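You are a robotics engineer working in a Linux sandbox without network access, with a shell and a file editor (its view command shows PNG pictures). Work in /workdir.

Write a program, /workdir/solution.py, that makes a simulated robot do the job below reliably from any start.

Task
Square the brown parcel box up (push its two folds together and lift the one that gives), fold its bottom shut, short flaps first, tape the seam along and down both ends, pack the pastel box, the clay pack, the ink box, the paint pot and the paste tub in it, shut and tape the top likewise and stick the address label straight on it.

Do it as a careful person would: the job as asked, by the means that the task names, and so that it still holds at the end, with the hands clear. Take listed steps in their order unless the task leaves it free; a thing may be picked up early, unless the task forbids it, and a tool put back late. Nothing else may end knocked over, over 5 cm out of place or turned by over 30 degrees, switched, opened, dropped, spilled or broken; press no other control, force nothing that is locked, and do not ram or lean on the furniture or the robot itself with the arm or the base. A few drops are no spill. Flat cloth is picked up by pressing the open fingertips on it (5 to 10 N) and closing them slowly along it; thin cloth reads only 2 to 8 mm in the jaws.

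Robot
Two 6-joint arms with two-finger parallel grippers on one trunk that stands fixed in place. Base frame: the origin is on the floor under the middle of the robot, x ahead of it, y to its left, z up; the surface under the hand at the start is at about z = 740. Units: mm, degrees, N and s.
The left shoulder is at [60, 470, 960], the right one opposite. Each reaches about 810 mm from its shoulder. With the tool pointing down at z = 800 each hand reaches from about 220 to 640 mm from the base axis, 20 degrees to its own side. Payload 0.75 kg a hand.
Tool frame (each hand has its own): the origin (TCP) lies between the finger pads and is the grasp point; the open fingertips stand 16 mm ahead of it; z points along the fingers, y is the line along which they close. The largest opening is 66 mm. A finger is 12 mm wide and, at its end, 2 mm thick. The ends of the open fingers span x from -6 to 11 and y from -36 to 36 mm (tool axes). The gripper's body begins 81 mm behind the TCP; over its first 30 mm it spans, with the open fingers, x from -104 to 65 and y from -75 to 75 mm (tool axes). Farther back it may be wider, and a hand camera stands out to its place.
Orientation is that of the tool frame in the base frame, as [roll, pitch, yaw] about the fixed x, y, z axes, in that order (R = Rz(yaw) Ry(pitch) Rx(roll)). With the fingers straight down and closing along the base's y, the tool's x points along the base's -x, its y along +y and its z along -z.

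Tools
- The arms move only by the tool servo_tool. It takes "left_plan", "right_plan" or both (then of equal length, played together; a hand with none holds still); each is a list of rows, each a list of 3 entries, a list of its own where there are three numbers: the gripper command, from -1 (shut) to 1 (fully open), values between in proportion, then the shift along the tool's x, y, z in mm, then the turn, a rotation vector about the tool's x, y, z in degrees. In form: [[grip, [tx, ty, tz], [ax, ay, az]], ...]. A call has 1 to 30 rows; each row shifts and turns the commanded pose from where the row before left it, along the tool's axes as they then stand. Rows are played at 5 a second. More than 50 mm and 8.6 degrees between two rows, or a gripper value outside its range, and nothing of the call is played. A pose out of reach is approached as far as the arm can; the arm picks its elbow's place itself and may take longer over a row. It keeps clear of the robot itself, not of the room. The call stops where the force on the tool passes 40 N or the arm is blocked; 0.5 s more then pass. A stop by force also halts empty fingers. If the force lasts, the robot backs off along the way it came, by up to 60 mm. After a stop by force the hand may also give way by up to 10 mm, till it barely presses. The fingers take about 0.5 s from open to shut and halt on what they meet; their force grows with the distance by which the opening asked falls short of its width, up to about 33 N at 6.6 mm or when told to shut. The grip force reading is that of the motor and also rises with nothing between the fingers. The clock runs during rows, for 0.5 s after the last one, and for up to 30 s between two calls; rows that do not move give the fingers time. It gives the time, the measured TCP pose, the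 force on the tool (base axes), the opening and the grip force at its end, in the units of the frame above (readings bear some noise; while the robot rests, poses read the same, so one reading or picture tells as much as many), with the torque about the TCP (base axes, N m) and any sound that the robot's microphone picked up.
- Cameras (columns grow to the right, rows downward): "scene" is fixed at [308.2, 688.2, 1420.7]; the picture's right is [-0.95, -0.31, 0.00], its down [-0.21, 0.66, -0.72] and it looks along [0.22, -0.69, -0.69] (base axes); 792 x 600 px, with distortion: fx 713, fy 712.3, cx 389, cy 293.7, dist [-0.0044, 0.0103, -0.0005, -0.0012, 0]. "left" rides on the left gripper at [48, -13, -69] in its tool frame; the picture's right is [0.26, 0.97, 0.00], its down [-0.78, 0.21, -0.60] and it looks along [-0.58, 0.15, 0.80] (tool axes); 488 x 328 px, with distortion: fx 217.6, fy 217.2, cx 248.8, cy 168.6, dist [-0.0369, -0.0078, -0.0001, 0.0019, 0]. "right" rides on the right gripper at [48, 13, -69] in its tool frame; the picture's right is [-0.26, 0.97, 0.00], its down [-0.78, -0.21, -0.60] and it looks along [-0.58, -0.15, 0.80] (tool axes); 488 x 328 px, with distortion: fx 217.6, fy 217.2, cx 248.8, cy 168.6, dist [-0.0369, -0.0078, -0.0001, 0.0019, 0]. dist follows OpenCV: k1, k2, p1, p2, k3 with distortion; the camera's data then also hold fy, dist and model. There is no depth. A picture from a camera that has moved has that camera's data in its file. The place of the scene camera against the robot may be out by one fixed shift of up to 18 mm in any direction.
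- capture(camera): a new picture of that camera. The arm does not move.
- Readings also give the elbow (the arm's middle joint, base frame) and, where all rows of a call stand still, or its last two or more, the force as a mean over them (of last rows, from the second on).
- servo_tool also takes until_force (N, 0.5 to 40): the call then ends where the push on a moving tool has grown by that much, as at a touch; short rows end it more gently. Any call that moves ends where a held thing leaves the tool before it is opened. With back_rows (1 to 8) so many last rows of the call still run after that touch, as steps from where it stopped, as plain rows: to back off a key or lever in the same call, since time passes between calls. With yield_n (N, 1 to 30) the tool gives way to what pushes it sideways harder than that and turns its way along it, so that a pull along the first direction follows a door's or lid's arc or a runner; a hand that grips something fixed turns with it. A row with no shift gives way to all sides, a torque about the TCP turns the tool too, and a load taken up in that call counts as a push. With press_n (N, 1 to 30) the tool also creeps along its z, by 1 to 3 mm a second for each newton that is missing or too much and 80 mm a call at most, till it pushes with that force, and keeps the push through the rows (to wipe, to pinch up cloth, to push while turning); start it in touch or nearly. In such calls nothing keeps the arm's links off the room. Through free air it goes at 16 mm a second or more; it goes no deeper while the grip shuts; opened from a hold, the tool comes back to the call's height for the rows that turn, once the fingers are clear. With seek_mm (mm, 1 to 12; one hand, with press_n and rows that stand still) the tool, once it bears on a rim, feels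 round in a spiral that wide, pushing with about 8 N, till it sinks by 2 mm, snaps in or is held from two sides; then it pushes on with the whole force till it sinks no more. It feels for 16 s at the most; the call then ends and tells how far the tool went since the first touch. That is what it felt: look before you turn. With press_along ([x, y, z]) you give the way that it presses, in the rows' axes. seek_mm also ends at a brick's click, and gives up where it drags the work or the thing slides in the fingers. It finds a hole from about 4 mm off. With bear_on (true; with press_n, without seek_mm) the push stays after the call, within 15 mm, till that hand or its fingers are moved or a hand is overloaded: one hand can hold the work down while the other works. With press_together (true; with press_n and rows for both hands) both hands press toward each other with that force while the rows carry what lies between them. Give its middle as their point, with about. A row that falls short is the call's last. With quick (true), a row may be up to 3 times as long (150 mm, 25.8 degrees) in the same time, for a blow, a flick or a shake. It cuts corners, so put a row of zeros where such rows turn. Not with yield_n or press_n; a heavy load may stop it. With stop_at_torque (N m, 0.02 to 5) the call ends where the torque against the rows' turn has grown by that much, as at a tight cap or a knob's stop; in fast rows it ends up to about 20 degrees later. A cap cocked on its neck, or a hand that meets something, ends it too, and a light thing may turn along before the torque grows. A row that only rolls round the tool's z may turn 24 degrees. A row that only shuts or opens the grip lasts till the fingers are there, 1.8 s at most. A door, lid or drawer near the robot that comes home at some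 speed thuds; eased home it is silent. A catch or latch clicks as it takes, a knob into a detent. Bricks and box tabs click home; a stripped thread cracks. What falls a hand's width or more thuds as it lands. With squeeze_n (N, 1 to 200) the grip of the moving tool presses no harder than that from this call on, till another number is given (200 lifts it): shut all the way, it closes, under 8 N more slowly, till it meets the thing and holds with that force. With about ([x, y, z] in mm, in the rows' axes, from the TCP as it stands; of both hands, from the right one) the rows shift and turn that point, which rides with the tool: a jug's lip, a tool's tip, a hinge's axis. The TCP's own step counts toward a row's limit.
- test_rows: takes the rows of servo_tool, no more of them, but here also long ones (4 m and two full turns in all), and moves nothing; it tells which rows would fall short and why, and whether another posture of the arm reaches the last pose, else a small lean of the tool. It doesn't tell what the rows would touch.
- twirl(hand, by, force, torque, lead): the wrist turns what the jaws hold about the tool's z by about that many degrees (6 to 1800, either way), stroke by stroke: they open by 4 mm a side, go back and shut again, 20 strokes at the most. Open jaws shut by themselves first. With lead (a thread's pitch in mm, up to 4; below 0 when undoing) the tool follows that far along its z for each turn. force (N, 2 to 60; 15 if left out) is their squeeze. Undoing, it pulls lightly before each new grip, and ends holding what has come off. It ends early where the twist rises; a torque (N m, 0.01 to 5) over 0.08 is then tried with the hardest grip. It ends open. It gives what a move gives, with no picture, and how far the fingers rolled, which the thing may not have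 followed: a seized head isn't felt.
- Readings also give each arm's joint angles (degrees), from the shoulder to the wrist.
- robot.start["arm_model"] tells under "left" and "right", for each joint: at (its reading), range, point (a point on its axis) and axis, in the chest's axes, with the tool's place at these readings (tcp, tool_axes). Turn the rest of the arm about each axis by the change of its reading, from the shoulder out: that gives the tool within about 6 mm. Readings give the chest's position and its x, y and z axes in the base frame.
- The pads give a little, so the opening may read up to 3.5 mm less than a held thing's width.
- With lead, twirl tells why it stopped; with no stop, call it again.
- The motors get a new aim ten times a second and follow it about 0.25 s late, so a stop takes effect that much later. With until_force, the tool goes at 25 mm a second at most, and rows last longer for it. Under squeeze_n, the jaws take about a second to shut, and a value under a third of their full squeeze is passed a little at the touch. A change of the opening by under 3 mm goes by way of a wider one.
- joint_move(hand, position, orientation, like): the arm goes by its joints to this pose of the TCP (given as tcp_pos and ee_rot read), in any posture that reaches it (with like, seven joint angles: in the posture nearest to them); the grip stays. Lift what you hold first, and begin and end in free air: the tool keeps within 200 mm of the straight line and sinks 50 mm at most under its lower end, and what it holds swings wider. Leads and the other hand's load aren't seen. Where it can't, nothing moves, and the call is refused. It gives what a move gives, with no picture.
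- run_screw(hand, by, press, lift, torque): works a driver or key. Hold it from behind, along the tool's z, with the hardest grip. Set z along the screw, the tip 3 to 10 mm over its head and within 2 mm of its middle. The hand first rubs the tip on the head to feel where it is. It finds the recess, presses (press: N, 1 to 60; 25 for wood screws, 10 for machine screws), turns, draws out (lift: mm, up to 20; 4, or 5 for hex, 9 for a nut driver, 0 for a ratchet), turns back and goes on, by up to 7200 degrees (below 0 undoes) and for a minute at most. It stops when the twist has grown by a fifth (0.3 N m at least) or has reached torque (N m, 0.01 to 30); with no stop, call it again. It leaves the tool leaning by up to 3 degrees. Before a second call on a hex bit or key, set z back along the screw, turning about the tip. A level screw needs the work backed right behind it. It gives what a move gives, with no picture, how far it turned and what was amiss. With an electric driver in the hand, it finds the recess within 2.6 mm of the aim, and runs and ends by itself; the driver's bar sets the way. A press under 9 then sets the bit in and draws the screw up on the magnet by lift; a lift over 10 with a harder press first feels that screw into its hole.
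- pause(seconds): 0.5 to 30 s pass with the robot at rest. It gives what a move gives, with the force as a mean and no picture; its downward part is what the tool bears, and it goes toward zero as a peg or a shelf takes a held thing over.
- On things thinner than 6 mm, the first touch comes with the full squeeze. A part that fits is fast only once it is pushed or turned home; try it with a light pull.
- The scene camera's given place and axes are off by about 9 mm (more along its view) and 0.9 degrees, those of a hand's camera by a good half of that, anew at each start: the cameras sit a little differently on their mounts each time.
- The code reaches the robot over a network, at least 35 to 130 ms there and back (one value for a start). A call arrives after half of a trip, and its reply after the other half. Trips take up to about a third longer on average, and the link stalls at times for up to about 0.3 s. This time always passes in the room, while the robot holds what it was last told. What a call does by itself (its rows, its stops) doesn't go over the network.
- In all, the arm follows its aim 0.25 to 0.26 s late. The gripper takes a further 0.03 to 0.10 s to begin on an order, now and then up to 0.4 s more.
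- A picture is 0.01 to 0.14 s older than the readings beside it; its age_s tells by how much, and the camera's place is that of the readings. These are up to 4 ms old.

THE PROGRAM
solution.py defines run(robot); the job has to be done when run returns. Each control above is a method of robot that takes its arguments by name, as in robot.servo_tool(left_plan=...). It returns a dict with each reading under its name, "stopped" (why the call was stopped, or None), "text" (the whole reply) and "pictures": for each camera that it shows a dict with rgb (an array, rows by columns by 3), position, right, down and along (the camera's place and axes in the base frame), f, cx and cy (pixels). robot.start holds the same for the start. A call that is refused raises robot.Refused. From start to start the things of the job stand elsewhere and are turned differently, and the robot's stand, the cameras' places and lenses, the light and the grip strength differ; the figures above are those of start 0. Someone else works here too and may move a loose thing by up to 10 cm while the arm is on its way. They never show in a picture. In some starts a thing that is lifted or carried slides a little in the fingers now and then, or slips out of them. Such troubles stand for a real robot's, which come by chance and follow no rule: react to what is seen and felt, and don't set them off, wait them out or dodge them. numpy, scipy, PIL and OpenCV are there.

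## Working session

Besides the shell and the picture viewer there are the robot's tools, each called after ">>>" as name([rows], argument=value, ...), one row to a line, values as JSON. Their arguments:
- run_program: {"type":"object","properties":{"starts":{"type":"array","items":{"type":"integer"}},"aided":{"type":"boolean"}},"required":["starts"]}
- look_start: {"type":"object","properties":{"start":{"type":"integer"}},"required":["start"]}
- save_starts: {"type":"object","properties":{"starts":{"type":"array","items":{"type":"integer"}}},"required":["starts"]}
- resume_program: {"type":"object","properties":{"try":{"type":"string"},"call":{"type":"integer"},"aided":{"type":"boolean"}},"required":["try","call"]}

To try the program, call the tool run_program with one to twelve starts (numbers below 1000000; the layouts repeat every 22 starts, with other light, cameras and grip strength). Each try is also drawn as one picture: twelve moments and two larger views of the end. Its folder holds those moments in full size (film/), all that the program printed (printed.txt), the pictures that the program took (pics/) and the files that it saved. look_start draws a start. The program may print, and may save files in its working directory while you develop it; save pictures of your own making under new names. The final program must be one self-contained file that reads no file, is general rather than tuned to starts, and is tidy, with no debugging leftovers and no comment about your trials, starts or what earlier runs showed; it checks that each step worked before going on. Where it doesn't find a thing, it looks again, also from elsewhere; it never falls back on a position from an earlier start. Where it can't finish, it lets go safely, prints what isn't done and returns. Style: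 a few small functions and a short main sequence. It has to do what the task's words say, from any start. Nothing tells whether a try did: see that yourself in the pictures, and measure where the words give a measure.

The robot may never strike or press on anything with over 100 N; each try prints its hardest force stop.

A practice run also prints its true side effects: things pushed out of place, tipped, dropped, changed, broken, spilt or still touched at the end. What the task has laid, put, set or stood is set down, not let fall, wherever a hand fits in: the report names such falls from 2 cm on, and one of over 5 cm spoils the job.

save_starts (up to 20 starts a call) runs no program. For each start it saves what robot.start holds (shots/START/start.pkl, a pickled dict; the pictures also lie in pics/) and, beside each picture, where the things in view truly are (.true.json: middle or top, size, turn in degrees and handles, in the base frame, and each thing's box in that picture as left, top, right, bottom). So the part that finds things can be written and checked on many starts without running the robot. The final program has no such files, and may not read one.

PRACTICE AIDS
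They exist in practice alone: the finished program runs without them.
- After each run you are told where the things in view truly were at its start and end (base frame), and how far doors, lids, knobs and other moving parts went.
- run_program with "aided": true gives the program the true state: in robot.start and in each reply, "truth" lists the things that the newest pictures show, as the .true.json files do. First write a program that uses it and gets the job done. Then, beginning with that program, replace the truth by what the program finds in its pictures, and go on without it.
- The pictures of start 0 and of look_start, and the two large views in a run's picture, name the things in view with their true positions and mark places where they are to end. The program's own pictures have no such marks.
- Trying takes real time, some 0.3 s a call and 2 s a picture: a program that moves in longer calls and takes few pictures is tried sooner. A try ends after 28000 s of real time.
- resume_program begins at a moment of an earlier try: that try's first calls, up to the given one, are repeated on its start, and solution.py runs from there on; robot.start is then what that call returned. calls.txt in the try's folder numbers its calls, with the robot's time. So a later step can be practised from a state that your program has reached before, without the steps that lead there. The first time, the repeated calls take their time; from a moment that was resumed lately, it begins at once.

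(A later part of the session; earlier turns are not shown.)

```bash
cd /workdir; cat src/f_tape.py src/z_main.py; cat dev.py sl.sh
```

```text
# ---------------------------------------------------------------- folding the flaps

ASTRIDE = .5    # the opening at which the left fingers hold both long flaps


def on_flap(half, hinge, angle, r, off):
    """Distance from the box's middle, and height, of a point on the outer face of a flap folded in by angle."""
    return half - r * sin(angle) + (3.4 + off) * cos(angle), hinge + r * cos(angle) + (3.4 + off) * sin(angle) - 7


def fold_short_flaps(bot, top):
    """Crease both short flaps well past level; the left hand stays on the near one."""
    box = bot.box
    left, right = box.lean(-49, -8, -12), box.lean(22, -22, 90)

    def flaps(angle, force=0, r=56, off=0):
        u, z = on_flap(110, top - 8, angle, r, off)
        return {"left": tip(box(-u, -8, z), left, SHUT, force * box.R @ vec(cos(angle), .045, -sin(angle))),
                "right": tip(box(u, 4, z), right, SHUT, force * box.R @ vec(-cos(angle), -.045, -sin(angle)))}
    bot.go(left=tip(box(-160, -10, top + 131), left, SHUT), right=tip(box(138, 0, top + 106), right, SHUT))
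    bot.move(**flaps(0, off=18))
    bot.move(step=8, **together(flaps(0), *(flaps(angle, 3.5) for angle in (12, 35, 60, 85, 112 if top == BOTTOM else 106))))
    bot.move(right=[flaps(85, 2)["right"], flaps(60)["right"], tip(box(60, -12, top + 71), right)], left=flaps(103, 3.5, 46)["left"])


def fold_long_flaps(bot, top):
    """Fold the long flaps over the short ones, and end with the left fingers holding them down astride the seam."""
    box, hinge = bot.box, top - 4
    astride, left, right = box.lean(0, -3, 90), box.lean(-25, 15, 0), box.lean(15, -35, 90)

    def held_flap(angle, back=0, grip=None, push=None):
        T, z = box.R @ Rx(angle), vec(sin(68), 0, -cos(68))
        return To(box(-91, 80, hinge - 5) + T @ (vec(0, 1.7, 52) - back * z), T @ frame(z, x=-Z), grip, push)

    def right_flap(angle, force=0, u=10, off=0):
        v, z = on_flap(80, hinge, angle, 59 - 6 * sin(angle), off)
        return tip(box(u, -v, z), right, SHUT, force * box.R @ vec(0, cos(angle), -sin(angle)))

    def outer_pad(v, z, u=-40, push=None):
        return tip(box(u, v, z) - 25 * np.sign(left[:, 1] @ box.v) * left[:, 1], left, ASTRIDE, push)

    def left_flap(angle, force=0, off=0):
        return outer_pad(*on_flap(80, hinge, angle, 58, off), push=force * box.R @ vec(0, -cos(angle), -sin(angle)))
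    bot.move(right=tip(box(16, -14, hinge + 60), astride, OPEN))
    bot.settle("right")
    bot.move(step=8, right=[tip(box(u, -14, hinge + z), astride, push=-force * Z)
                            for u, z, force in ((15, 35, 0), (8, 15, 2), (4, -8, 3), (1, -28, 5))])
    start = bot.aim("left").p
    bot.move(left=[To(start + box.R @ vec(-45, 0, 45), push=NONE), To(start + box.R @ vec(-135, 0, 115))])
    bot.move(left=held_flap(0, 70, .6))
    bot.move(left=held_flap(0))
    pinch_flap(bot, "left")
    bot.move(swing=4, left=[held_flap(0, push=-5 * Z), *(held_flap(angle, push=-7 * Z - 2 * box.v) for angle in (25, 49))])
    bot.move(right=To(box(0, -14, hinge - 2), grip=-.9, push=NONE))
    bot.move(right=[To(), tip(box(0, -15, hinge + 15), astride), tip(box(10, -20, hinge + 105), astride)])
    bot.move(left=held_flap(54, push=-9 * Z), right=[tip(box(10, -110, hinge + 105), right, SHUT), right_flap(0, off=18)])
    stages = ((0, 0), (12, 4), (35, 4.5), (60, 4.5), (80, 4.5))
    bot.move(step=8, right=[*(right_flap(*stage) for stage in stages), right_flap(90, 6, 26, 2)],
             left=[To(push=-9 * Z - .7 * force * cos(angle) * box.v) for angle, force in stages])
    bot.move(left=held_flap(48, push=NONE))
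    bot.grip("left", -.5)
    bot.move(left=[held_flap(42, 50), To(box(-150, 60, hinge + 120)), outer_pad(75, hinge + 100, -50), left_flap(30, off=15)])
    bot.move(step=8, left=[left_flap(*stage) for stage in ((35, 0), (55, 3), (75, 4.5), (92, 6))])
    bot.move(left=tip(box(-40, 0, hinge - 4), box.lean(-25, 0, 0), push=-10 * Z))
    bot.move(right=[tip(box(50, -60, hinge + 70), right, push=NONE), tip(box(60, -130, hinge + 130), right)])


def find_seam(bot, top):
    """The left camera looks along the seam that its fingers hold shut; lengthwise that view counts for little."""
    found = bot.eyes.fit(bot.eyes.snap("left"), Model(on_table(*lid(top, 0)), None, .25, .3), [bot.box.pose], (8, 8, 3))
    if found is None:
        raise Trouble("the long flaps do not meet")
    seen = Place(*found)
    bot.box = Place(*seen(.7 * (seen.local(bot.box.origin)[0] - 3), 0, 0)[:2], seen.yaw)


# ---------------------------------------------------------------- taping

def gun_axes(swing):
    """The gun's axes in the tool's, its nose swung down between the fingers by so much."""
    return np.array([[cos(swing), 0, sin(swing)], [0, -1, 0], [sin(swing), 0, -cos(swing)]])


ROLLER = vec(194, -29, 10.5)     # from the grip on the gun's handle to its roller


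def gun_handle(gun):
    """Where the lying gun is gripped, and at which heading: its own, as far as the wrist can turn."""
    p = gun(-46, -17, 0)
    return Place(*p[:2], min(gun.yaw, heading(p - SHOULDER["right"]) - 9))


def take_gun(bot):
    """Lift the lying gun by its handle, so that it comes to hang with its roller down."""
    find_gun(bot)
    handle = gun_handle(bot.gun)
    bot.go(right=To(handle(-25, 0, 195), handle.R @ gun_axes(15), OPEN))
    bot.move(right=To(handle(-15, 0, 135), handle.R @ gun_axes(-5)))
    bot.settle("right")
    found = bot.eyes.fit(bot.eyes.snap("right"), GUN, [bot.gun.pose], (5, 5, 2.5), 8)
    if found is None:
        raise Trouble("the tape gun is no longer where it was")
    bot.gun = Place(*found)
    handle = gun_handle(bot.gun)
    bot.move(step=12, right=[To(handle(-5, 0, 85), handle.R @ gun_axes(5)), To(handle(0, 0, 24))])
    bot.settle("right")
    bot.grip("right", SHUT)
    if not 17 < bot.width("right") < 27:
        raise Trouble("the fingers missed the gun's handle")
    bot.put_down["right"] = partial(return_gun, bot)
    bot.move(step=15, squeeze=14, right=[To(handle(120 - 120 * cos(a), 0, 24 + 200 * sin(a))) for a in (15, 30, 45, 60, 70)])
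    bot.move(squeeze=200, right=[To(), To(), To(handle(30, 0, 280)), To(R=handle.R @ gun_axes(25))])


def return_gun(bot):
    handle, bot.put_down["right"] = gun_handle(bot.gun), partial(return_gun, bot)
    bot.go(right=To(handle(12, 0, 264), handle.R @ gun_axes(15)))
    bot.move(right=To(handle(22, 0, 159)))
    bot.arm["right"].hold()
    bot.move(step=10, squeeze=200, right=[To(handle(192 - 200 * cos(a), 0, 27 + 200 * sin(a))) for a in (30, 20, 10, 0)])
    bot.grip("right", OPEN)
    del bot.put_down["right"]
    bot.move(right=[To(handle(-23, 0, 90)), To(handle(-38, 0, 225))])


class Roller:
    """The gun in the right hand, steered by its roller: u along the seam, z over the flaps, and its backward lean."""

    def __init__(self, bot, top):
        self.bot, self.top, self.lead = bot, top, NONE
        self.sits(49, 0, 0)

    def sits(self, swing, along, aside):
        self.seat, self.axes, self.arm = vec(swing, along, aside), gun_axes(swing), ROLLER + (along, 0, aside)
        self.bot.arm["right"].hold(self.axes @ self.arm, 2.2, self.axes @ vec(90, 10, 0))

    def at(self):
        p, R = self.bot.pose("right")
        return self.bot.box.local(p + R @ self.axes @ self.arm) - self.top * Z

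    def to(self, u, z, lean, push=NONE, v=0):
        box = self.bot.box
        R = box.R @ Ry(-lean) @ ON_END
        return To(box(*self.lead + (u, v, self.top + z)) - R @ self.arm, R @ self.axes, None, box.R @ push)

    def roll(self, u, z, lean, push=NONE, step=6, **left):
        """Go on under a push, which takes the place of u or z but not beyond them, and make up for the lag across it."""
        free, goal, at = push == 0, vec(u, 0, z), self.at()
        goal, self.lead = np.where((goal - at) * push > 0, at, goal), self.lead * free
        self.bot.move(step=step, swing=3, right=self.to(goal[0], goal[2], lean, push), **left)
        self.lead = np.clip(self.lead + (goal - self.at()) * free * (.3, .6, .6), -20, 20)


def lay_gun_aside(bot, roller):
    """Lift the roller clear of the box and put the gun back."""
    u, _, z = roller.at()
    u, roller.lead = u + 40 * np.sign(u) * (z < 5), NONE
    bot.move(step=15, right=[roller.to(u, z + 10, 26 * (u < -100)), roller.to(u, 45, 5, v=-30)])
    bot.move(right=roller.to(0, 70, 0, v=-150))
    return_gun(bot)


def hold_of_gun(bot, roller):
    """Measure how the gun sits in the fingers, from the tape on its roller."""
    p, R = bot.pose("right")

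    def tape(swing, along, aside):
        span = np.vstack([drum(28, -24, 24), cuboid(1, 1, -24, 24, -50, 55)]) + ROLLER + (along, 0, aside)
        return [p + span @ (R @ gun_axes(swing)).T]
    found = bot.eyes.fit(bot.eyes.snap("left"), Model(tape, "orange", .2, .3), [roller.seat], (5, 7, 4), 5)
    if found is None:
        raise Trouble("I cannot see the tape on the gun's roller")
    roller.sits(*found)


def up_the_far_end(bot, roller):
    """Stick the tape's end low on the far wall, which tells where the box ends, and roll up over the edge."""
    roller.roll(140, -46, -6, step=15)
    roller.roll(125, -46, -6)
    roller.roll(116, -46, -6, left=To(push=2 * bot.box.u - 12 * Z))
    roller.lead, bot.heard = roller.lead - 4 * Y, ""
    for z in (-46, -46, -34, -22, -12):
        roller.roll(92, z, -6, -3.5 * X, step=4)
    if "rip" not in bot.heard:
        raise Trouble("the tape does not catch on the box")
    bot.box, bot.heard = Place(*bot.box(roller.at()[0] - 107, 0, 0)[:2], bot.box.yaw), ""
    roller.roll(107, -3, -6, -3.5 * X, step=4)
    bot.move(step=4, right=[roller.to(103, 0, -6), roller.to(98, 24, -6)])
    roller.lead = vec(0, 2, 0)
    bot.move(step=4, right=[roller.to(94, 11, -6), roller.to(87, 10, -5, -3 * Z)], left=To(push=-12 * Z))


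def on_the_flaps(roller, u, lean):
    """Roll on along the seam. Gives the roller's height."""
    roller.roll(u, 9, lean, -7 * Z)
    at = roller.at()
    if at[2] < -3 or at[0] > u + 35:
        raise Trouble("the roller does not run on the flaps")
    return at[2]


def along_the_seam(bot, roller):
    """Roll along the seam and off the near edge, the left hand stepping aside half way. Gives the roller's height."""
    box, top = bot.box, roller.top
    roller.lead = vec(0, 4, 0)
    for u, lean in ((80, -3), (62, 1), (42, 3)):
        on_the_flaps(roller, u, lean)
    aside = box.lean(-10, 40, -100)
    bot.move(left=[To(box(-60, 0, top + 54), push=NONE), tip(box(-30, 50, top + 39), aside, 0)])
    bot.move(step=10, left=[tip(box(-30, 48, top + 8), aside), tip(box(-30, 48, top + 3), aside, push=-10 * Z)])
    level = np.median([on_the_flaps(roller, u, 8) for u in (10, -20, -50, -78, -98)])
    bot.move(step=4, right=[roller.to(-112, level, 10, -6 * Z), roller.to(-126, level - 4, 12, -2 * Z)])
    return level


def down_the_near_end(bot, roller, level):
    """Lean the gun back, so that its blade is clear, and roll down the near wall."""
    roller.lead = NONE
    bot.move(step=5, swing=4, right=[roller.to(-134, level - 8, 16), roller.to(-135, level - 16, 60)])
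    for _ in range(2):
        roller.roll(-135, level - 26, 67)
    roller.roll(-124, level - 26, 67, left=To(push=-10 * Z - 2 * bot.box.u))
    for z in (32, 30, 42, 54):
        roller.roll(-105, level - z, 67, 3.5 * X, step=4)


def cut_off(bot, roller, level):
    """Tip the blade into the tape and take the gun away; tells whether the tape snapped."""
    bot.heard = ""
    for lean in (57, 50, 44, 38, 32, 26):
        roller.roll(-102, level - 52, lean, 3 * X)
        if "snap" in bot.heard and lean < 50:
            break
    roller.lead = NONE
    bot.move(step=8, right=[roller.to(-148, level - 48, lean), roller.to(-175, -25, 26)], left=To(push=-10 * Z))
    bot.move(right=[roller.to(-180, 45, 5, v=-30), roller.to(0, 70, 0, v=-150)],
             left=[To(bot.box(-30, 70, roller.top + 40), push=NONE), To(vec(330, 280, 1000))])
    return "snap" in bot.heard


def run_tape(bot, top):
    """One strip up the far end, along the seam and down the near end."""
    roller = Roller(bot, top)
    bot.go(right=roller.to(160, 66, -2, v=-60))
    bot.put_down["right"] = partial(lay_gun_aside, bot, roller)
    for _ in range(2):
        roller.roll(140, 24, 0, step=30)
        hold_of_gun(bot, roller)
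    up_the_far_end(bot, roller)
    level = along_the_seam(bot, roller)
    torn = "snap" in bot.heard
    down_the_near_end(bot, roller, level)
    cut = cut_off(bot, roller, level)
    return_gun(bot)
    if torn or not cut:
        raise Trouble("the tape did not sound like one piece")


def tape_shows(bot, top):
    """Whether tape is seen all along the seam and down both ends: it is yellower than the card beside it."""
    def yellower(view, u, z):
        _, green, blue = view.colours([box(u, v, z) for v in (-52, -9, 9, 52)]).T
        return (green - blue)[1:3].min() - np.fmin(*(green - blue)[::3])
    box = bot.box
    bot.go(**{hand: viewpoint(hand, box(side * 230, -side * 90, top + 130), box(side * 110, 0, top), box.yaw + 60 + side * 90)
              for hand, side in SIDE.items()})
    bot.rest()
    ends = {side: bot.eyes.snap(hand) for hand, side in SIDE.items()}
    seam = [np.fmax.reduce([yellower(view, u, top) for view in (*bot.views, *ends.values())]) for u in range(-100, 101, 20)]
    walls = [yellower(view, side * 114, top - 28) for side, view in ends.items()]
    bot.note("tape", np.round(seam + walls, 2) * 100, [[z for z in range(8, 90, 4) if yellower(view, side * 114, top - z) > .08][-1:] for side, view in ends.items()])
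    return not any(value < .15 for value in seam) and not any(value < .08 for value in walls)


def hold_seam(bot, top):
    """Put the left fingers back astride the seam."""
    box, R = bot.box, bot.box.lean(-25, 0, 0)
    bot.go(left=tip(box(-50, 0, top + 90), R, OPEN))
    bot.move(step=10, left=[tip(box(-40, 0, top + 5), R), tip(box(-40, 0, top - 6), R, ASTRIDE, -10 * Z)])


def tape_seam(bot, top, model):
    """Tape the seam that the left hand holds shut, and go over it again if need be."""
    for tries_left in (3, 2, 1, 0):
        if not any(attempt(bot, take_gun, hands=["right"]) for _ in range(4)):
            raise Trouble("I cannot get hold of the tape gun")
        went_well = attempt(bot, run_tape, top, hands=["right"])
        if bot.aim("left").grip == ASTRIDE:
            continue
        if not went_well:
            let_go(bot, ["left"])
        find_box(bot, model, top)
        if (went_well or not tries_left) and tape_shows(bot, top):
            return
        if tries_left:
            hold_seam(bot, top)
    raise Trouble("the tape does not stick from end to end")


def fold_flaps(bot, top):
    fold_short_flaps(bot, top)
    fold_long_flaps(bot, top)
    find_seam(bot, top)


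def fold_bottom(bot):
    """fold the bottom shut"""
    fold_flaps(bot, BOTTOM)


def tape_bottom(bot):
    """tape the bottom"""
    tape_seam(bot, BOTTOM, UPTURNED_BOX)


def fold_top(bot):
    """fold the top shut"""
    fold_flaps(bot, TOP)


def tape_top(bot):
    """tape the top"""
    tape_seam(bot, TOP, PARCEL)


# ---------------------------------------------------------------- the job

STEPS = (survey, make_room, open_up, stand_on_end, square_up, fold_bottom, tape_bottom, turn_over,
         pack, to_shutting, fold_top, tape_top, label)


def run(robot):
    bot = Worker(robot)
    for done, step in enumerate(STEPS):
        try:
            step(bot)
        except (Trouble, robot.Refused) as trouble:
            let_go(bot, HANDS)
            print(f"Stopped: {trouble}. Not done: " + "; ".join(left.__doc__ for left in STEPS[done:]))
            return
    print("The parcel is packed, taped and labelled.")
"""Development harness: logging against the truth, collision warnings, snapshots, watchdog."""
import sys,glob,pickle,signal,time,re,copy,os,traceback,builtins,warnings,types
warnings.simplefilter('ignore')
import numpy as np,cv2
cv2.setNumThreads(1)
import ctypes
if not os.environ.get('NOMALLOC'): _c=ctypes.CDLL('libc.so.6');_c.mallopt(-3,1<<25);_c.mallopt(-1,1<<27)
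np.set_printoptions(precision=1,suppress=True,linewidth=220)
SRC=''.join(open(f).read() for f in sorted(glob.glob('/workdir/src/*.py')))
import linecache
linecache.cache['build']=(len(SRC),None,SRC.splitlines(True),'build')
B=types.ModuleType('build');sys.modules['build']=B;exec(compile(SRC,'build','exec'),B.__dict__)
vec,Z=B.vec,B.Z
LOG=[None]
def log(*a):
    s=re.sub(r'\[ +','[',re.sub(r'  +',' ',' '.join(map(str,a)))).replace(',','')
    if LOG[0]: LOG[0].write(s+'\n');LOG[0].flush()
    elif 'WARN' in s or 'EXC' in s: builtins.print(s)
def I(v): return np.round(v).astype(int)
def where():
    f=sys._getframe(2);o=[]
    while f:
        if f.f_code.co_filename=='build' and 'self' not in f.f_code.co_varnames and not f.f_code.co_name.startswith('<'): o.append(f'{f.f_code.co_name}:{f.f_lineno-f.f_code.co_firstlineno}')
        f=f.f_back
    return o[0] if o else '?'
def balls(h,p,R,g):
    q=B.inverse(h,p,R);el,w=B.links(h,q)[:2];o=16.5*(g+1);s=B.SIDE[h]
    A=[(0,k*(o+d),z,r) for k in(-1,1) for d,z,r in((1,10,6),(3,-4,9),(6,-20,14),(9,-42,22))]
    A+=[(0,y,-85,21) for y in(-60,-30,0,30,60)]+[(48,13*s,-69,16),(-10,0,-115,28),(-50,0,-118,22),(-82,0,-115,29),(0,0,-150,32),(0,0,-200,32)]
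    A=np.array(A,float);P=np.c_[p+A[:,:3]@R.T,A[:,3]]
    return np.r_[P,[[*(w+(el-w)*t),30] for t in np.arange(.12,1.01,.11)]],q
import itertools
SG=np.array(list(itertools.product((-1,1),repeat=6)))
def ghost(h,p,q):
    J=B.jacobian(h,q,p);J=np.vstack([np.degrees(J[:3])/1000,J[3:]]);tau=np.radians(B.joint_lead(h,q,1)-B.joint_lead(h,q,0))*B.STIFFNESS
    return min(999,np.linalg.norm((np.linalg.pinv(J.T)@(tau*SG).T)[:3],axis=0).max())
def gap(A,C): return (np.linalg.norm(A[:,None,:3]-C[None,:,:3],axis=2)-A[:,None,3]-C[None,:,3]).min()
class Proxy:
    def __init__(s,robot,n=0): s.r,s.n,s.T,s.new,s.start,s.pic,s.k=robot,n,{},{},robot.start,None,0;s.Refused=robot.Refused;s.note(robot.start)
    def note(s,r):
        s.new={t['name'].replace('brown parcel ',''):t for t in r.get('truth',[])};s.T.update(s.new)
        for l in r.get('text','').split('\n'):
            if ('heard' in l or 'short by' in l) and LOG[0]: log(f'  #{s.n}',l)
    def __getattr__(s,k):
        def call(**kw):
            r=getattr(s.r,k)(**kw);s.n+=1;s.note(r)
            if k=='capture': s.pic=r['pictures'][kw['camera']]
            return r
        return call
    def state(s):
        T=s.new;o=''
        if 'box' in T: b=T['box'];o+=f' | box{I(b["centre"])} y{b["yaw"]:.0f} t{b["tilt"]}'
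        for k,t in sorted(T.items()):
            if k.startswith('box ') and 'now' in t and k!='box back wall' and abs(t['now'])>2.5 and not(k=='box right wall' and 'box left wall' in T): o+=' '+''.join(w[0] for w in k.split()[1:3])+f'{t["now"]:.0f}'
        return o
class Dry:
    class Refused(Exception): pass
    def __init__(s,n): s.start={k:v for k,v in pickle.load(open(f'/workdir/shots/{n}/start.pkl','rb')).items()};s.bot=None;s.rows=0
    def reply(s):
        r=dict(s.start,stopped=None,text='heard: rip')
        for h,a in s.bot.arm.items():
            r[h+'_tcp_pos']=list(a.aim.p);r[h+'_ee_rot']=list(B.Rotation.from_matrix(a.aim.R).as_euler('xyz',degrees=True));r[h+'_width']=max(3,33*(a.aim.grip+1))
        return r
    def servo_tool(s,squeeze_n=0,**k): s.rows+=max(map(len,k.values()))+2.5;return s.reply()
    def pause(s,**k): return s.reply()
    def capture(s,camera): return s.start
OBST={'h':None}
play0=B.Arms.play
def play(self,points,*more):
    w=where();worst={};now={h:self.aim(h) for h in B.HANDS};last={};free=sys._getframe(2).f_code.co_name=='go'
    for k in range(len(next(iter(points.values())))):
        now.update({h:p[k] for h,p in points.items()});A={h:balls(h,t.p,B.within_reach(h,t.p,t.R),t.grip) for h,t in now.items()};c={'arms':gap(A['left'][0],A['right'][0])-12}
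        for h in points:
            P,q=A[h];m=np.minimum(q-B.LOWEST,B.HIGHEST-q);c[f'{h} J{m.argmin()+1}']=m.min()-2;c[h+' table']=(P[8:,2]-P[8:,3]).min()-743;c[h+' reach']=594-B.stretch(h,now[h].p,now[h].R)
            if not LOG[0]: c[h+' ghost']=(42 if self.arm[h].weight else 63)-ghost(h,now[h].p,q)
            if h in last: c[h+' fast']=22-np.abs(q-last[h]).max()
            last[h]=q;N=P[P[:,0]-P[:,3]<175]
            if len(N): c[h+' stand']=(N[:,2]-N[:,3]).min()-840
            if free and OBST['h'] and self.box is not None:
                c[h+' box']=(np.linalg.norm(np.maximum(np.abs(self.box.local(P[:,:3]))-(114,84,OBST['h']),0),axis=1)-P[:,3]).min()-10
        for key,v in c.items():
            if v<worst.get(key,(0,))[0]: worst[key]=(v,k)
    if worst: log(f'  WARN {w}',{k:(round(float(v[0])),v[1]) for k,v in worst.items()})
    try: play0(self,points,*more)
    except B.Trouble:
        log('  TEXT',[(k,v) for k,v in self.reply.items() if 'angles' in k]);raise
    finally:
        o=f'#{self.robot.n} {w} t{self.reply["clock"]:.0f}'
        for h in points: o+=f' {h[0]}:{I(self.fingertip(h))} e{I(self.pose(h)[0]-self.aim(h).p)} F{I(self.reply[h+"_contact_force"])} w{self.width(h):.0f}'
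        g=self.robot.new.get('red tape gun');ro=getattr(self,'roller',None)
        if g and ro is not None and self.arm['right'].weight: o=re.sub(r' r:.*? F',' F',o)+f' RO{I(ro.at())} ld{I(ro.lead)} gun{I(self.box.local(vec(*g["centre"]))-ro.top*Z)} foot{g["foot_top_z"][0]-740-ro.top:.0f} t{g["tilt"]}';log(o)
        else: log(o+self.robot.state())
    for hook in HOOKS: hook(self,w)
HOOKS=[]
B.Arms.play=play
def over(v,model,x,col=(0,255,0),im=None):
    im=v.rgb.copy() if im is None else im;G=model.groups(*x[:-6]);W=B.outline(v,G,x[-6:])
    if len(W):
        for a,b in np.clip(v.pixels(W@v.local(np.vstack(G),x[-6:])),-2000,2000): cv2.line(im,tuple((a*16).astype(int)),tuple(((a*3+b*2)*3.2).astype(int)),col,1,cv2.LINE_AA,4)
    return im
def name_of(m): return next((k for k,v in vars(B).items() if v is m),None) or next((g.name.replace(" ","_") for g in B.GOODS if g.model is m),m.colour or 'model')
def truth_of(name,T):
    try:
        if name in('FLAT_BOX','LYING_BOX'): b=T['box'];return vec(*b['centre'][:2],b['yaw']+90,*([wall(T)]*(name!='FLAT_BOX')))
        if name=='GUN': b=T['red tape gun'];return vec(*b['centre'][:2],b['yaw'])
        if name in('LABEL','STUCK_LABEL'): b=T['address label'];return vec(*b['centre'][:2],b['yaw']+90)
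        for g in B.GOODS:
            if g.name.replace(" ","_")==name: return vec(*T[g.name]['centre'][:2],T[g.name]['yaw'])
        b=T['box'];yaw=(b['yaw']+128)%180-128;a=wall(T);S=B.Rz(yaw);k=1 if (vec(*b['centre'])-vec(*T['box inside']['top']))@S[:,1]>0 else -1
        c=vec(*b['centre'])-k*S@vec(81.7*B.cos(a),81.7*B.sin(a),0);return vec(*c[:2],yaw,a)
    except Exception as e: return None
def wall(T): return T['box left wall']['now'] if 'box left wall' in T else T['box right wall']['now'] if 'box right wall' in T else 180-T['box back wall']['now']
snap0,fit0=B.Eyes.snap,B.Eyes.fit
def snap(self,camera,cover=True):
    v=snap0(self,camera,cover);r=self.arms.robot;v.n=r.n;v.T={**r.T};v.fresh=dict(r.new)
    if LOG[0]:
        pic=dict(r.pic);pic['rgb']=cv2.imencode('.jpg',np.asarray(pic['rgb'])[:,:,::-1],[cv2.IMWRITE_JPEG_QUALITY,97,cv2.IMWRITE_JPEG_SAMPLING_FACTOR,cv2.IMWRITE_JPEG_SAMPLING_FACTOR_444])[1]
        pickle.dump(dict(cam=camera,pic=pic,r={k:x for k,x in self.arms.reply.items() if k!='pictures'},T=v.T,state=self.state,cov=self.cov,where=where(),box=self.arms.box),open(f'ov/{r.n:03d}.pkl','wb'))
    return v
def fit(self,view,model,guesses=None,doubt=None,least=12):
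    t0=time.time();self.last=None;x=fit0(self,view,model,guesses,doubt,least);m=self.last;name=name_of(model);t=truth_of(name,view.T)
    if m is None: log(f'  fit {name} #{view.n} no guess');return x
    k=len(m.x)-6;e=None if t is None or not k else B.wrap(m.x[:k][:len(t)]-t[:k])
    log(f'  fit {name} #{view.n} {view.camera} {"ok" if x is not None else "NO"} q{m.quality:.2f} n{m.seen} s{m.score:.0f} x{m.x[:k]} err{e} {time.time()-t0:.1f}s')
    cv2.imwrite(f'ov/{view.n:03d}_{name}.jpg',over(view,model,m.x,(0,255,0) if x is not None else(255,0,255))[:,:,::-1]);return x
B.print=lambda *a:(log('  PRINT',*a),builtins.print(*a))
B.Worker.note=lambda s,*a:log('  NOTE',*a)
R0=B.Roller.__init__
def R1(s,bot,*a): R0(s,bot,*a);bot.roller=s
B.Roller.__init__=R1
def make(upto=None,resume=None,limit=1800,extra=None,only=None):
    def run(robot):
        def alarm(*a): raise SystemError('watchdog')
        signal.signal(signal.SIGALRM,alarm);signal.alarm(limit);t0=time.time()
        dry=isinstance(robot,Dry)
        if not dry: LOG[0]=open('log.txt','w');os.makedirs('ov',exist_ok=True);B.Eyes.snap,B.Eyes.fit=snap,fit
        proxy=Proxy(robot);names=[s.__name__ for s in B.STEPS];first=0
        if resume and not dry:
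            proxy.n,proxy.T,state=pickle.load(open(f'/workdir/runs/{resume[0]}/{resume[1]}.pkl','rb'));bot=B.Worker(proxy);eyes=state.pop('eyes');bot.__dict__.update(state);bot.eyes.state,bot.eyes.cov=eyes;first=names.index(resume[1]) if resume[1] in names else 0;[setattr(a,'sag',getattr(a,'sag',np.zeros(6))) for a in bot.arm.values()]
        else: bot=B.Worker(proxy)
        if dry: robot.bot=bot
        step=None
        try:
            for step in only or B.STEPS[first:names.index(upto)+1 if upto else None]:
                log(f'== {step.__name__} #{proxy.n} real {time.time()-t0:.0f}')
                OBST['h']=HEIGHTS.get(step.__name__)
                if not dry: pickle.dump((proxy.n,proxy.T,{**{k:v for k,v in vars(bot).items() if k not in('robot','eyes','reply','roller','views')},'reply':{k:v for k,v in bot.reply.items() if k!='pictures'},'eyes':(bot.eyes.state,bot.eyes.cov)}),open(f'{step.__name__}.pkl','wb'))
                step(bot)
            if extra: extra(bot)
            builtins.print('DONE',f'{time.time()-t0:.0f}s');log('== done',bot.eyes.state[:12],bot.eyes.state[15:27])
        except Exception as e:
            tb=[f'{x.name}:{x.lineno}' for x in traceback.extract_tb(e.__traceback__)[1:9]]
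            log('EXC',repr(e)[:200],tb);dry or builtins.print('EXC',step and step.__name__,repr(e)[:120])
            if not dry and not isinstance(e,SystemError): proxy.capture(camera='scene')
        signal.alarm(0)
    return run
HEIGHTS={'square_up':252,'fold_bottom':252,'tape_bottom':176,'turn_over':176,'pack':172,'to_shutting':172,'fold_top':172,'tape_top':95,'label':95}
#!/bin/bash
# sl.sh run from-pattern [to-pattern]: short log
sed -n "/$2/,/${3:-NEVER}/p" runs/$1/log.txt | sed 's/| box/|/; s/ t90//' | sed "${X:-s/ [a-z][a-z]-\?[0-9]\+//g}" | cut -c1-${W:-150}
```

```bash
cd /workdir; cat src/g_pack.py src/h_label.py
```

```text
# ---------------------------------------------------------------- moving the box

PACKING, SHUTTING = Place(382, 26, -25), Place(403, -62, -31)


def between_hands(place, u, z, roll, pitch=40, off=0, force=0):
    """The open left fingers and the shut right ones on opposite long walls; the left ones steer the box's roll."""
    left = place.R @ frame(vec(0, -cos(pitch), -sin(pitch)), x=Z) @ Rz(roll)
    right = Rz(-8) @ frame(vec(0, cos(35), -sin(35)), x=Z)
    return {"left": tip(place(u, 83.4 + off + 6 * sin(pitch), z), left, OPEN, force * (Z / 16 - place.v)),
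            "right": tip(place(u, -86.4 - off, z), right, SHUT, force * (Z / 16 + place.v))}


def clasp(bot, u, z, roll, force):
    box = bot.box
    bot.go(**between_hands(box, u, 190, roll, 35, off=45))
    bot.move(**between_hands(box, u, z, roll, off=15))
    bot.settle(*HANDS)
    bot.move(step=5, **together(between_hands(box, u, z, roll), between_hands(box, u, z, roll, force=force)))


def unclasp(bot, place, u, z, model=OPEN_BOX, height=BOTTOM):
    bot.move(step=8, **between_hands(place, u, z, 180, off=25))
    bot.move(**between_hands(place, u, 220, 180, 32, off=70))
    bot.box = place
    find_box(bot, model, height)


def slide_box(bot, goal, *looks):
    for _ in range(3):
        if bot.box.near(goal.pose, 14, 5):
            return
        clasp(bot, -15, 55, 180, 6)
        bot.move(step=10, **between_hands(goal, -15, 55, 180, force=6))
        unclasp(bot, goal, -15, 55, *looks)
    raise Trouble("the box does not slide")


def turn_over(bot):
    """turn the box over"""
    air = Place(425, -25, -28)
    clasp(bot, -35, 100, 0, 8)
    bot.move(step=15, swing=4, **together(between_hands(bot.box, -35, 160, 0, force=8), between_hands(air, 0, 175, 0, 0, force=8)))
    bot.move(swing=7.6, **together(*(between_hands(air, 0, 175, roll, 0, force=8) for roll in range(15, 181, 15))))
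    bot.move(step=15, swing=4, **between_hands(PACKING, 35, 125, 180, force=8))
    bot.move(step=8, **between_hands(PACKING, 35, 61, 180, force=8))
    unclasp(bot, PACKING, 35, 61)
    slide_box(bot, PACKING)


# ---------------------------------------------------------------- packing

UPRIGHT = np.diag([1., -1, -1])
OVER_TRAY = vec(510, 305, TABLE + 30)
OVER_GOODS = ((-50, 0, 290, 10), (0, 80, 240, 25), (-100, -20, 245, 25), (30, -20, 280, 15))
BULK = np.array([(0, -60, -85), (0, 60, -85), (-82, 0, -115), (-40, 0, -118), (0, 0, -150), (0, 0, -200), (0, 0, -20)])


def colour_spots(view, good):
    return view.blobs(good.model.colour, good.model.groups(0, 0, 0)[0][:, 2].mean(), OVER_TRAY, 280)


def find_good(bot, good, first):
    """Look over the tray, and then straight at what seems to be the good, until two pictures agree."""
    def guesses(view):
        return [(*spot, yaw) for spot in colour_spots(view, good) for yaw in range(0, good.symmetry, 15)]
    target, bot.views = OVER_TRAY, []
    for k in range(first, first + 8):
        bot.views = look(bot, target, left=OVER_GOODS[k % 4]) + bot.views[:3]
        found = bot.eyes.locate(bot.views, good.model, guesses, (12, 12, 6))
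        if found is not None:
            return Place(*found)
        glimpse = bot.eyes.locate(bot.views[:1], good.model, guesses, (12, 12, 6), 1, 6)
        if glimpse is not None:
            target = vec(glimpse[0], max(glimpse[1], 250), OVER_TRAY[2])
        elif k % 4 == 3:
            target = OVER_TRAY + vec(90, 0, 0) * (-1) ** (first + k // 4)
    raise Trouble(f"I cannot find the {good.name}")


def grip_on(good, place, R):
    return place(0, 0, TRAY + good.size[2] - good.depth) - 14 * R[:, 2]


def choose_grip(good, place, others, box):
    """The tool axes that reach the good with least roll, clear of the others and the box, and turn least on the way."""
    options, packed = [], inverse("left", *over_spot(box, good, 1, 60)[:2])[5]
    for k in range(0, 360, good.symmetry):
        for roll in range(-30, 31, 6):
            R = Rz(place.yaw + k) @ Rx(roll) @ Ry(good.tool[1]) @ UPRIGHT
            p = grip_on(good, place, R)
            if min(margin("left", p, R), margin("left", p - 80 * R[:, 2], R), margin("left", p + 100 * Z, R)) > 6:
                parts = p + np.array([(52, -13, -60), (0, 36, 10), (0, -36, 10)]) @ R.T
                room = min([max(np.hypot(*(part - top)[:2]) - 35, part[2] - top[2]) for part in parts for top in others] + [20])
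                bulk = box.local(p + np.vstack([BULK, BULK - 80 * Z]) @ R.T)
                gap = np.linalg.norm(np.maximum(np.abs(bulk) - (114, 84, BOTTOM), 0), axis=1).min() - 28
                options.append((abs(roll) + abs(inverse("left", p, R)[5] - packed) / 30 - room - 1.5 * min(gap, 25), R))
    if not options:
        raise Trouble(f"the {good.name} is out of reach")
    return min(options, key=lambda option: option[0])[1]


def pick_good(bot, good, others, first_look):
    """Grip a good after a close last look, and lift it."""
    place = find_good(bot, good, first_look)
    tops = [vec(*spot, TABLE + TRAY + other.size[2]) for other in others for view in bot.views for spot in colour_spots(view, other)[:1]]
    R = choose_grip(good, place, tops, bot.box)
    p = grip_on(good, place, R) - 80 * R[:, 2]
    bot.go(left=To(p + 90 * Z, eased("left", p + 90 * Z, R), OPEN))
    bot.move(left=To(p, R))
    bot.settle("left")
    for back in (45, 0):
        found = bot.eyes.fit(bot.eyes.snap("left"), good.model, [place.pose], (6, 6, 3), 8)
        if found is None:
            raise Trouble(f"the {good.name} is no longer where it was")
        place, R = Place(*found), Rz(found[2] - place.yaw) @ R
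        bot.move(step=12, left=To(grip_on(good, place, R) - back * R[:, 2], R))
    bot.settle("left")
    bot.grip("left", SHUT)
    check_hold(bot, good)
    bot.put_down["left"] = partial(put_back, bot, bot.aim("left"))
    bot.move(left=To(bot.aim("left").p + 40 * Z))
    bot.rise("left", 260)
    check_hold(bot, good)


def put_back(bot, grip):
    """Set what the left hand still holds down where it was gripped."""
    if bot.width("left") > 10:
        above = vec(*grip.p[:2], TABLE + 260)
        bot.rise("left", 260)
        bot.go(left=To(above, eased("left", above, grip.R)))
        bot.move(step=15, left=[To(grip.p + 40 * Z, grip.R), grip])
    release(bot, "left")


def check_hold(bot, good):
    if not -6 < bot.width("left") - good.size[1] < 4:
        raise Trouble(f"the {good.name} is not in the fingers")


def over_spot(box, good, share, z):
    """The way point that holds a good z over the box's floor, and this share of the way from the middle to its spot."""
    R = box.R @ Rz(good.tool[0]) @ Ry(good.tool[1]) @ UPRIGHT
    p = box(share * good.spot[0], share * good.spot[1], 6 + z + good.size[2] - good.depth) - 14 * R[:, 2]
    return To(p, within_reach("left", p, R, 9))


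WAY_IN = ((.45, 188), (.5, 140), (.72, 100), (.9, 60), (.97, 32))


def watch_box(bot):
    """The right camera checks that the box still stands where it is thought to."""
    found = bot.eyes.fit(bot.eyes.snap("right"), OPEN_BOX, [bot.box.pose], (12, 12, 4))
    if found is None or not bot.box.near(found, 14, 5):
        raise Trouble("the box is no longer where it was")


def put_in(bot, good):
    """Lower a good onto its spot; if it meets something on the way, try again a little to either side."""
    way = [over_spot(bot.box, good, *at) for at in WAY_IN]
    high = way[0].p + vec(-10, 30, 45)
    high = To(high, within_reach("left", high, way[0].R, 9))
    bot.go(left=high)
    bot.move(left=way[0])
    bot.settle("left")
    bot.move(step=15, left=way[1:])
    bot.settle("left")
    for share in (1, 1.1, .9):
        bot.move(step=6, left=[over_spot(bot.box, good, share, z) for z in (30, 0)])
        if (bot.pose("left")[0] - bot.aim("left").p)[2] < 11:
            break
    else:
        raise Trouble(f"the {good.name} does not reach the floor of the box")
    check_hold(bot, good)
    del bot.put_down["left"]
    bot.grip("left", min(1, (good.size[1] + 12) / 33 - 1))
    bot.move(step=15, left=[*way[::-1], high])


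def pack_good(bot, good, others, first_look):
    pick_good(bot, good, others, first_look)
    watch_box(bot)
    put_in(bot, good)


def stand_by(bot):
    bot.go(right=viewpoint("right", bot.box(0, 0, 370) + vec(-40, -310, 0), bot.box(0, 0, 120), 80))


def pack(bot):
    """pack the goods"""
    stand_by(bot)
    for k, good in enumerate(GOODS):
        for tries in range(5):
            if attempt(bot, pack_good, good, GOODS[k + 1:], tries, hands=["left"]):
                break
            find_box(bot, OPEN_BOX, BOTTOM)
            stand_by(bot)
        else:
            raise Trouble(f"I cannot get the {good.name} into the box")


def to_shutting(bot):
    """slide the packed box to where both hands can shut it"""
    find_box(bot, OPEN_BOX, BOTTOM)
    slide_box(bot, SHUTTING)


# ---------------------------------------------------------------- the label

LABELLING = Place(390, 42, -7)      # where the parcel is out of the way of the peeling hand
PEELING = ((-117, 0, 125), (-102, 0, 90), (-58, 0, 85), (-72, 0, 90), (-107, 0, 106), (-160, 0, 150), (-175, 0, 215))


def find_label(bot):
    target = vec(670, -230, TABLE + 75)

    def guesses(view):
        return [(*spot, yaw) for spot in view.blobs("white", target[2], target, 230) for yaw in range(-45, 46, 15)]
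    rounds = [{"right": spot} for spot in ((-110, 10, 230, -15), (-130, 70, 200, -30), (-60, -70, 220, -15), (-140, 0, 190, -25))]
    return Place(*find(bot, "label", LABEL, guesses, (12, 12, 6), target, rounds))


def level_grip(yaw, pitch=25):
    return Rz(yaw) @ frame(vec(cos(pitch), 0, -sin(pitch)), y=-Z)


def label_skew(label):
    """The angle between hand and label at which the wrist can follow the peeling."""
    return max(range(-32, 1, 2), key=lambda skew: skew / 20 + min(7, *(
        margin("right", label(*point), level_grip(label.yaw + skew)) for point in PEELING)))


def take_label(bot):
    """Pinch the label's free end and peel it off the feeder."""
    label = find_label(bot)
    bot.skew = label_skew(label)
    bot.go(right=To(label(-150, 0, 220), level_grip(label.yaw + bot.skew), .1))
    bot.move(right=To(label(*PEELING[0])))
    found = bot.eyes.fit(bot.eyes.snap("right"), LABEL)
    if found is None:
        raise Trouble("the label is no longer where it was")
    path = [To(Place(*found)(*point), level_grip(found[2] + bot.skew)) for point in PEELING]
    for point in path[1:3]:
        bot.move(step=10, right=point)
        bot.settle("right")
    bot.grip("right", SHUT)
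    bot.move(step=6, right=path[3:5])
    bot.move(step=15, right=path[5:])


def label_in_hand(bot, view):
    """The heading of the label that droops from the right fingers, and how far left of them it sits; or None."""
    p = bot.pose("right")[0]

    def sheet(yaw, aside, along, droop, roll):
        points = [(along + s * cos(25 + droop * s / 114), aside + side * 38, -s * sin(25 + droop * s / 114))
                  for s in range(0, 115, 38) for side in (-1, 1)]
        return [p + np.array(points) @ (Rz(yaw) @ Rx(roll)).T]
    found = bot.eyes.fit(view, Model(sheet, "white", .2, .42), [(bot.box.yaw, 0, 0, 12, 0)], (6, 6, 5, 4, 1.5))
    return None if found is None else found[:2]


def bring_label(bot):
    """Take the label and hold it over the lid, and see how it has to be turned to lie straight."""
    take_label(bot)
    bot.go(right=To(bot.box(-33, -39, TOP + 100), level_grip(bot.box.yaw + bot.skew)))
    for spot in ((20, 60, 190, -70), (60, 100, 170, -90), (-10, 110, 200, -60)):
        seen = label_in_hand(bot, look(bot, bot.box(20, -39, TOP + 70), left=spot)[0])
        if seen is not None:
            askew = seen[0] - bot.box.yaw
            bot.skew, bot.aside = bot.skew - askew + np.clip(askew, -2, 2), seen[1]
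            return
    raise Trouble("the label is not in the fingers")


def stick_label(bot):
    """Let the far end of the label down on the lid, and dab it on with the left hand from there to the near end."""
    box, v, skew = bot.box, -39, bot.skew
    finger = box.lean(-20, 38, 60)

    def hand(u, z):
        return To(box(u, v - bot.aside, TOP + z), level_grip(box.yaw + skew))

    def dab(u, aside=0):
        return [tip(box(u, v + aside, TOP + z), finger, SHUT, -4 * Z * (z < 0)) for z in (18, -2, -2, 18)]
    bot.move(step=10, right=hand(-33, 85))
    bot.settle("right")
    bot.go(left=tip(box(20, 50, TOP + 90), finger, SHUT))
    bot.move(step=5, right=[hand(-35, 60), hand(-46, 40)])
    bot.move(left=dab(42)[0])
    bot.move(step=6, left=dab(42)[:2])
    bot.move(step=5, right=hand(-54, 16))
    bot.move(step=8, left=dab(42)[3:] + dab(5)[:2])
    bot.grip("right", -.6)
    bot.move(step=5, right=[hand(-70, 20), hand(-86, 32)])
    bot.move(right=[hand(-86, 70), To(box(-70, v - 140, TOP + 140), level_grip(box.yaw + skew, 50))])
    spots = ((-18, 0), (-42, 0), (-42, 24), (0, 24), (42, 24), (42, -24), (0, -24), (-42, -24))
    bot.move(step=8, left=dab(5)[3:] + [point for spot in spots for point in dab(*spot)])
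    bot.move(left=To(box(-20, 110, TOP + 130)))


def label(bot):
    """stick the label on straight"""
    slide_box(bot, LABELLING, PARCEL, TOP)
    bot.go(left=park("left"))
    if not any(attempt(bot, bring_label) for _ in range(3)):
        raise Trouble("I cannot get hold of the label")
    stick_label(bot)
    find_box(bot, PARCEL, TOP)
    bot.go(left=park("left"), right=park("right"))
    found = bot.eyes.locate(bot.views, STUCK_LABEL, [(*bot.box(0, -39, 0)[:2], bot.box.yaw)], (10, 10, 5), 1, 8)
    if found is None or abs(found[2] - bot.box.yaw) > 6:
        raise Trouble("the label does not lie straight on the lid")
```

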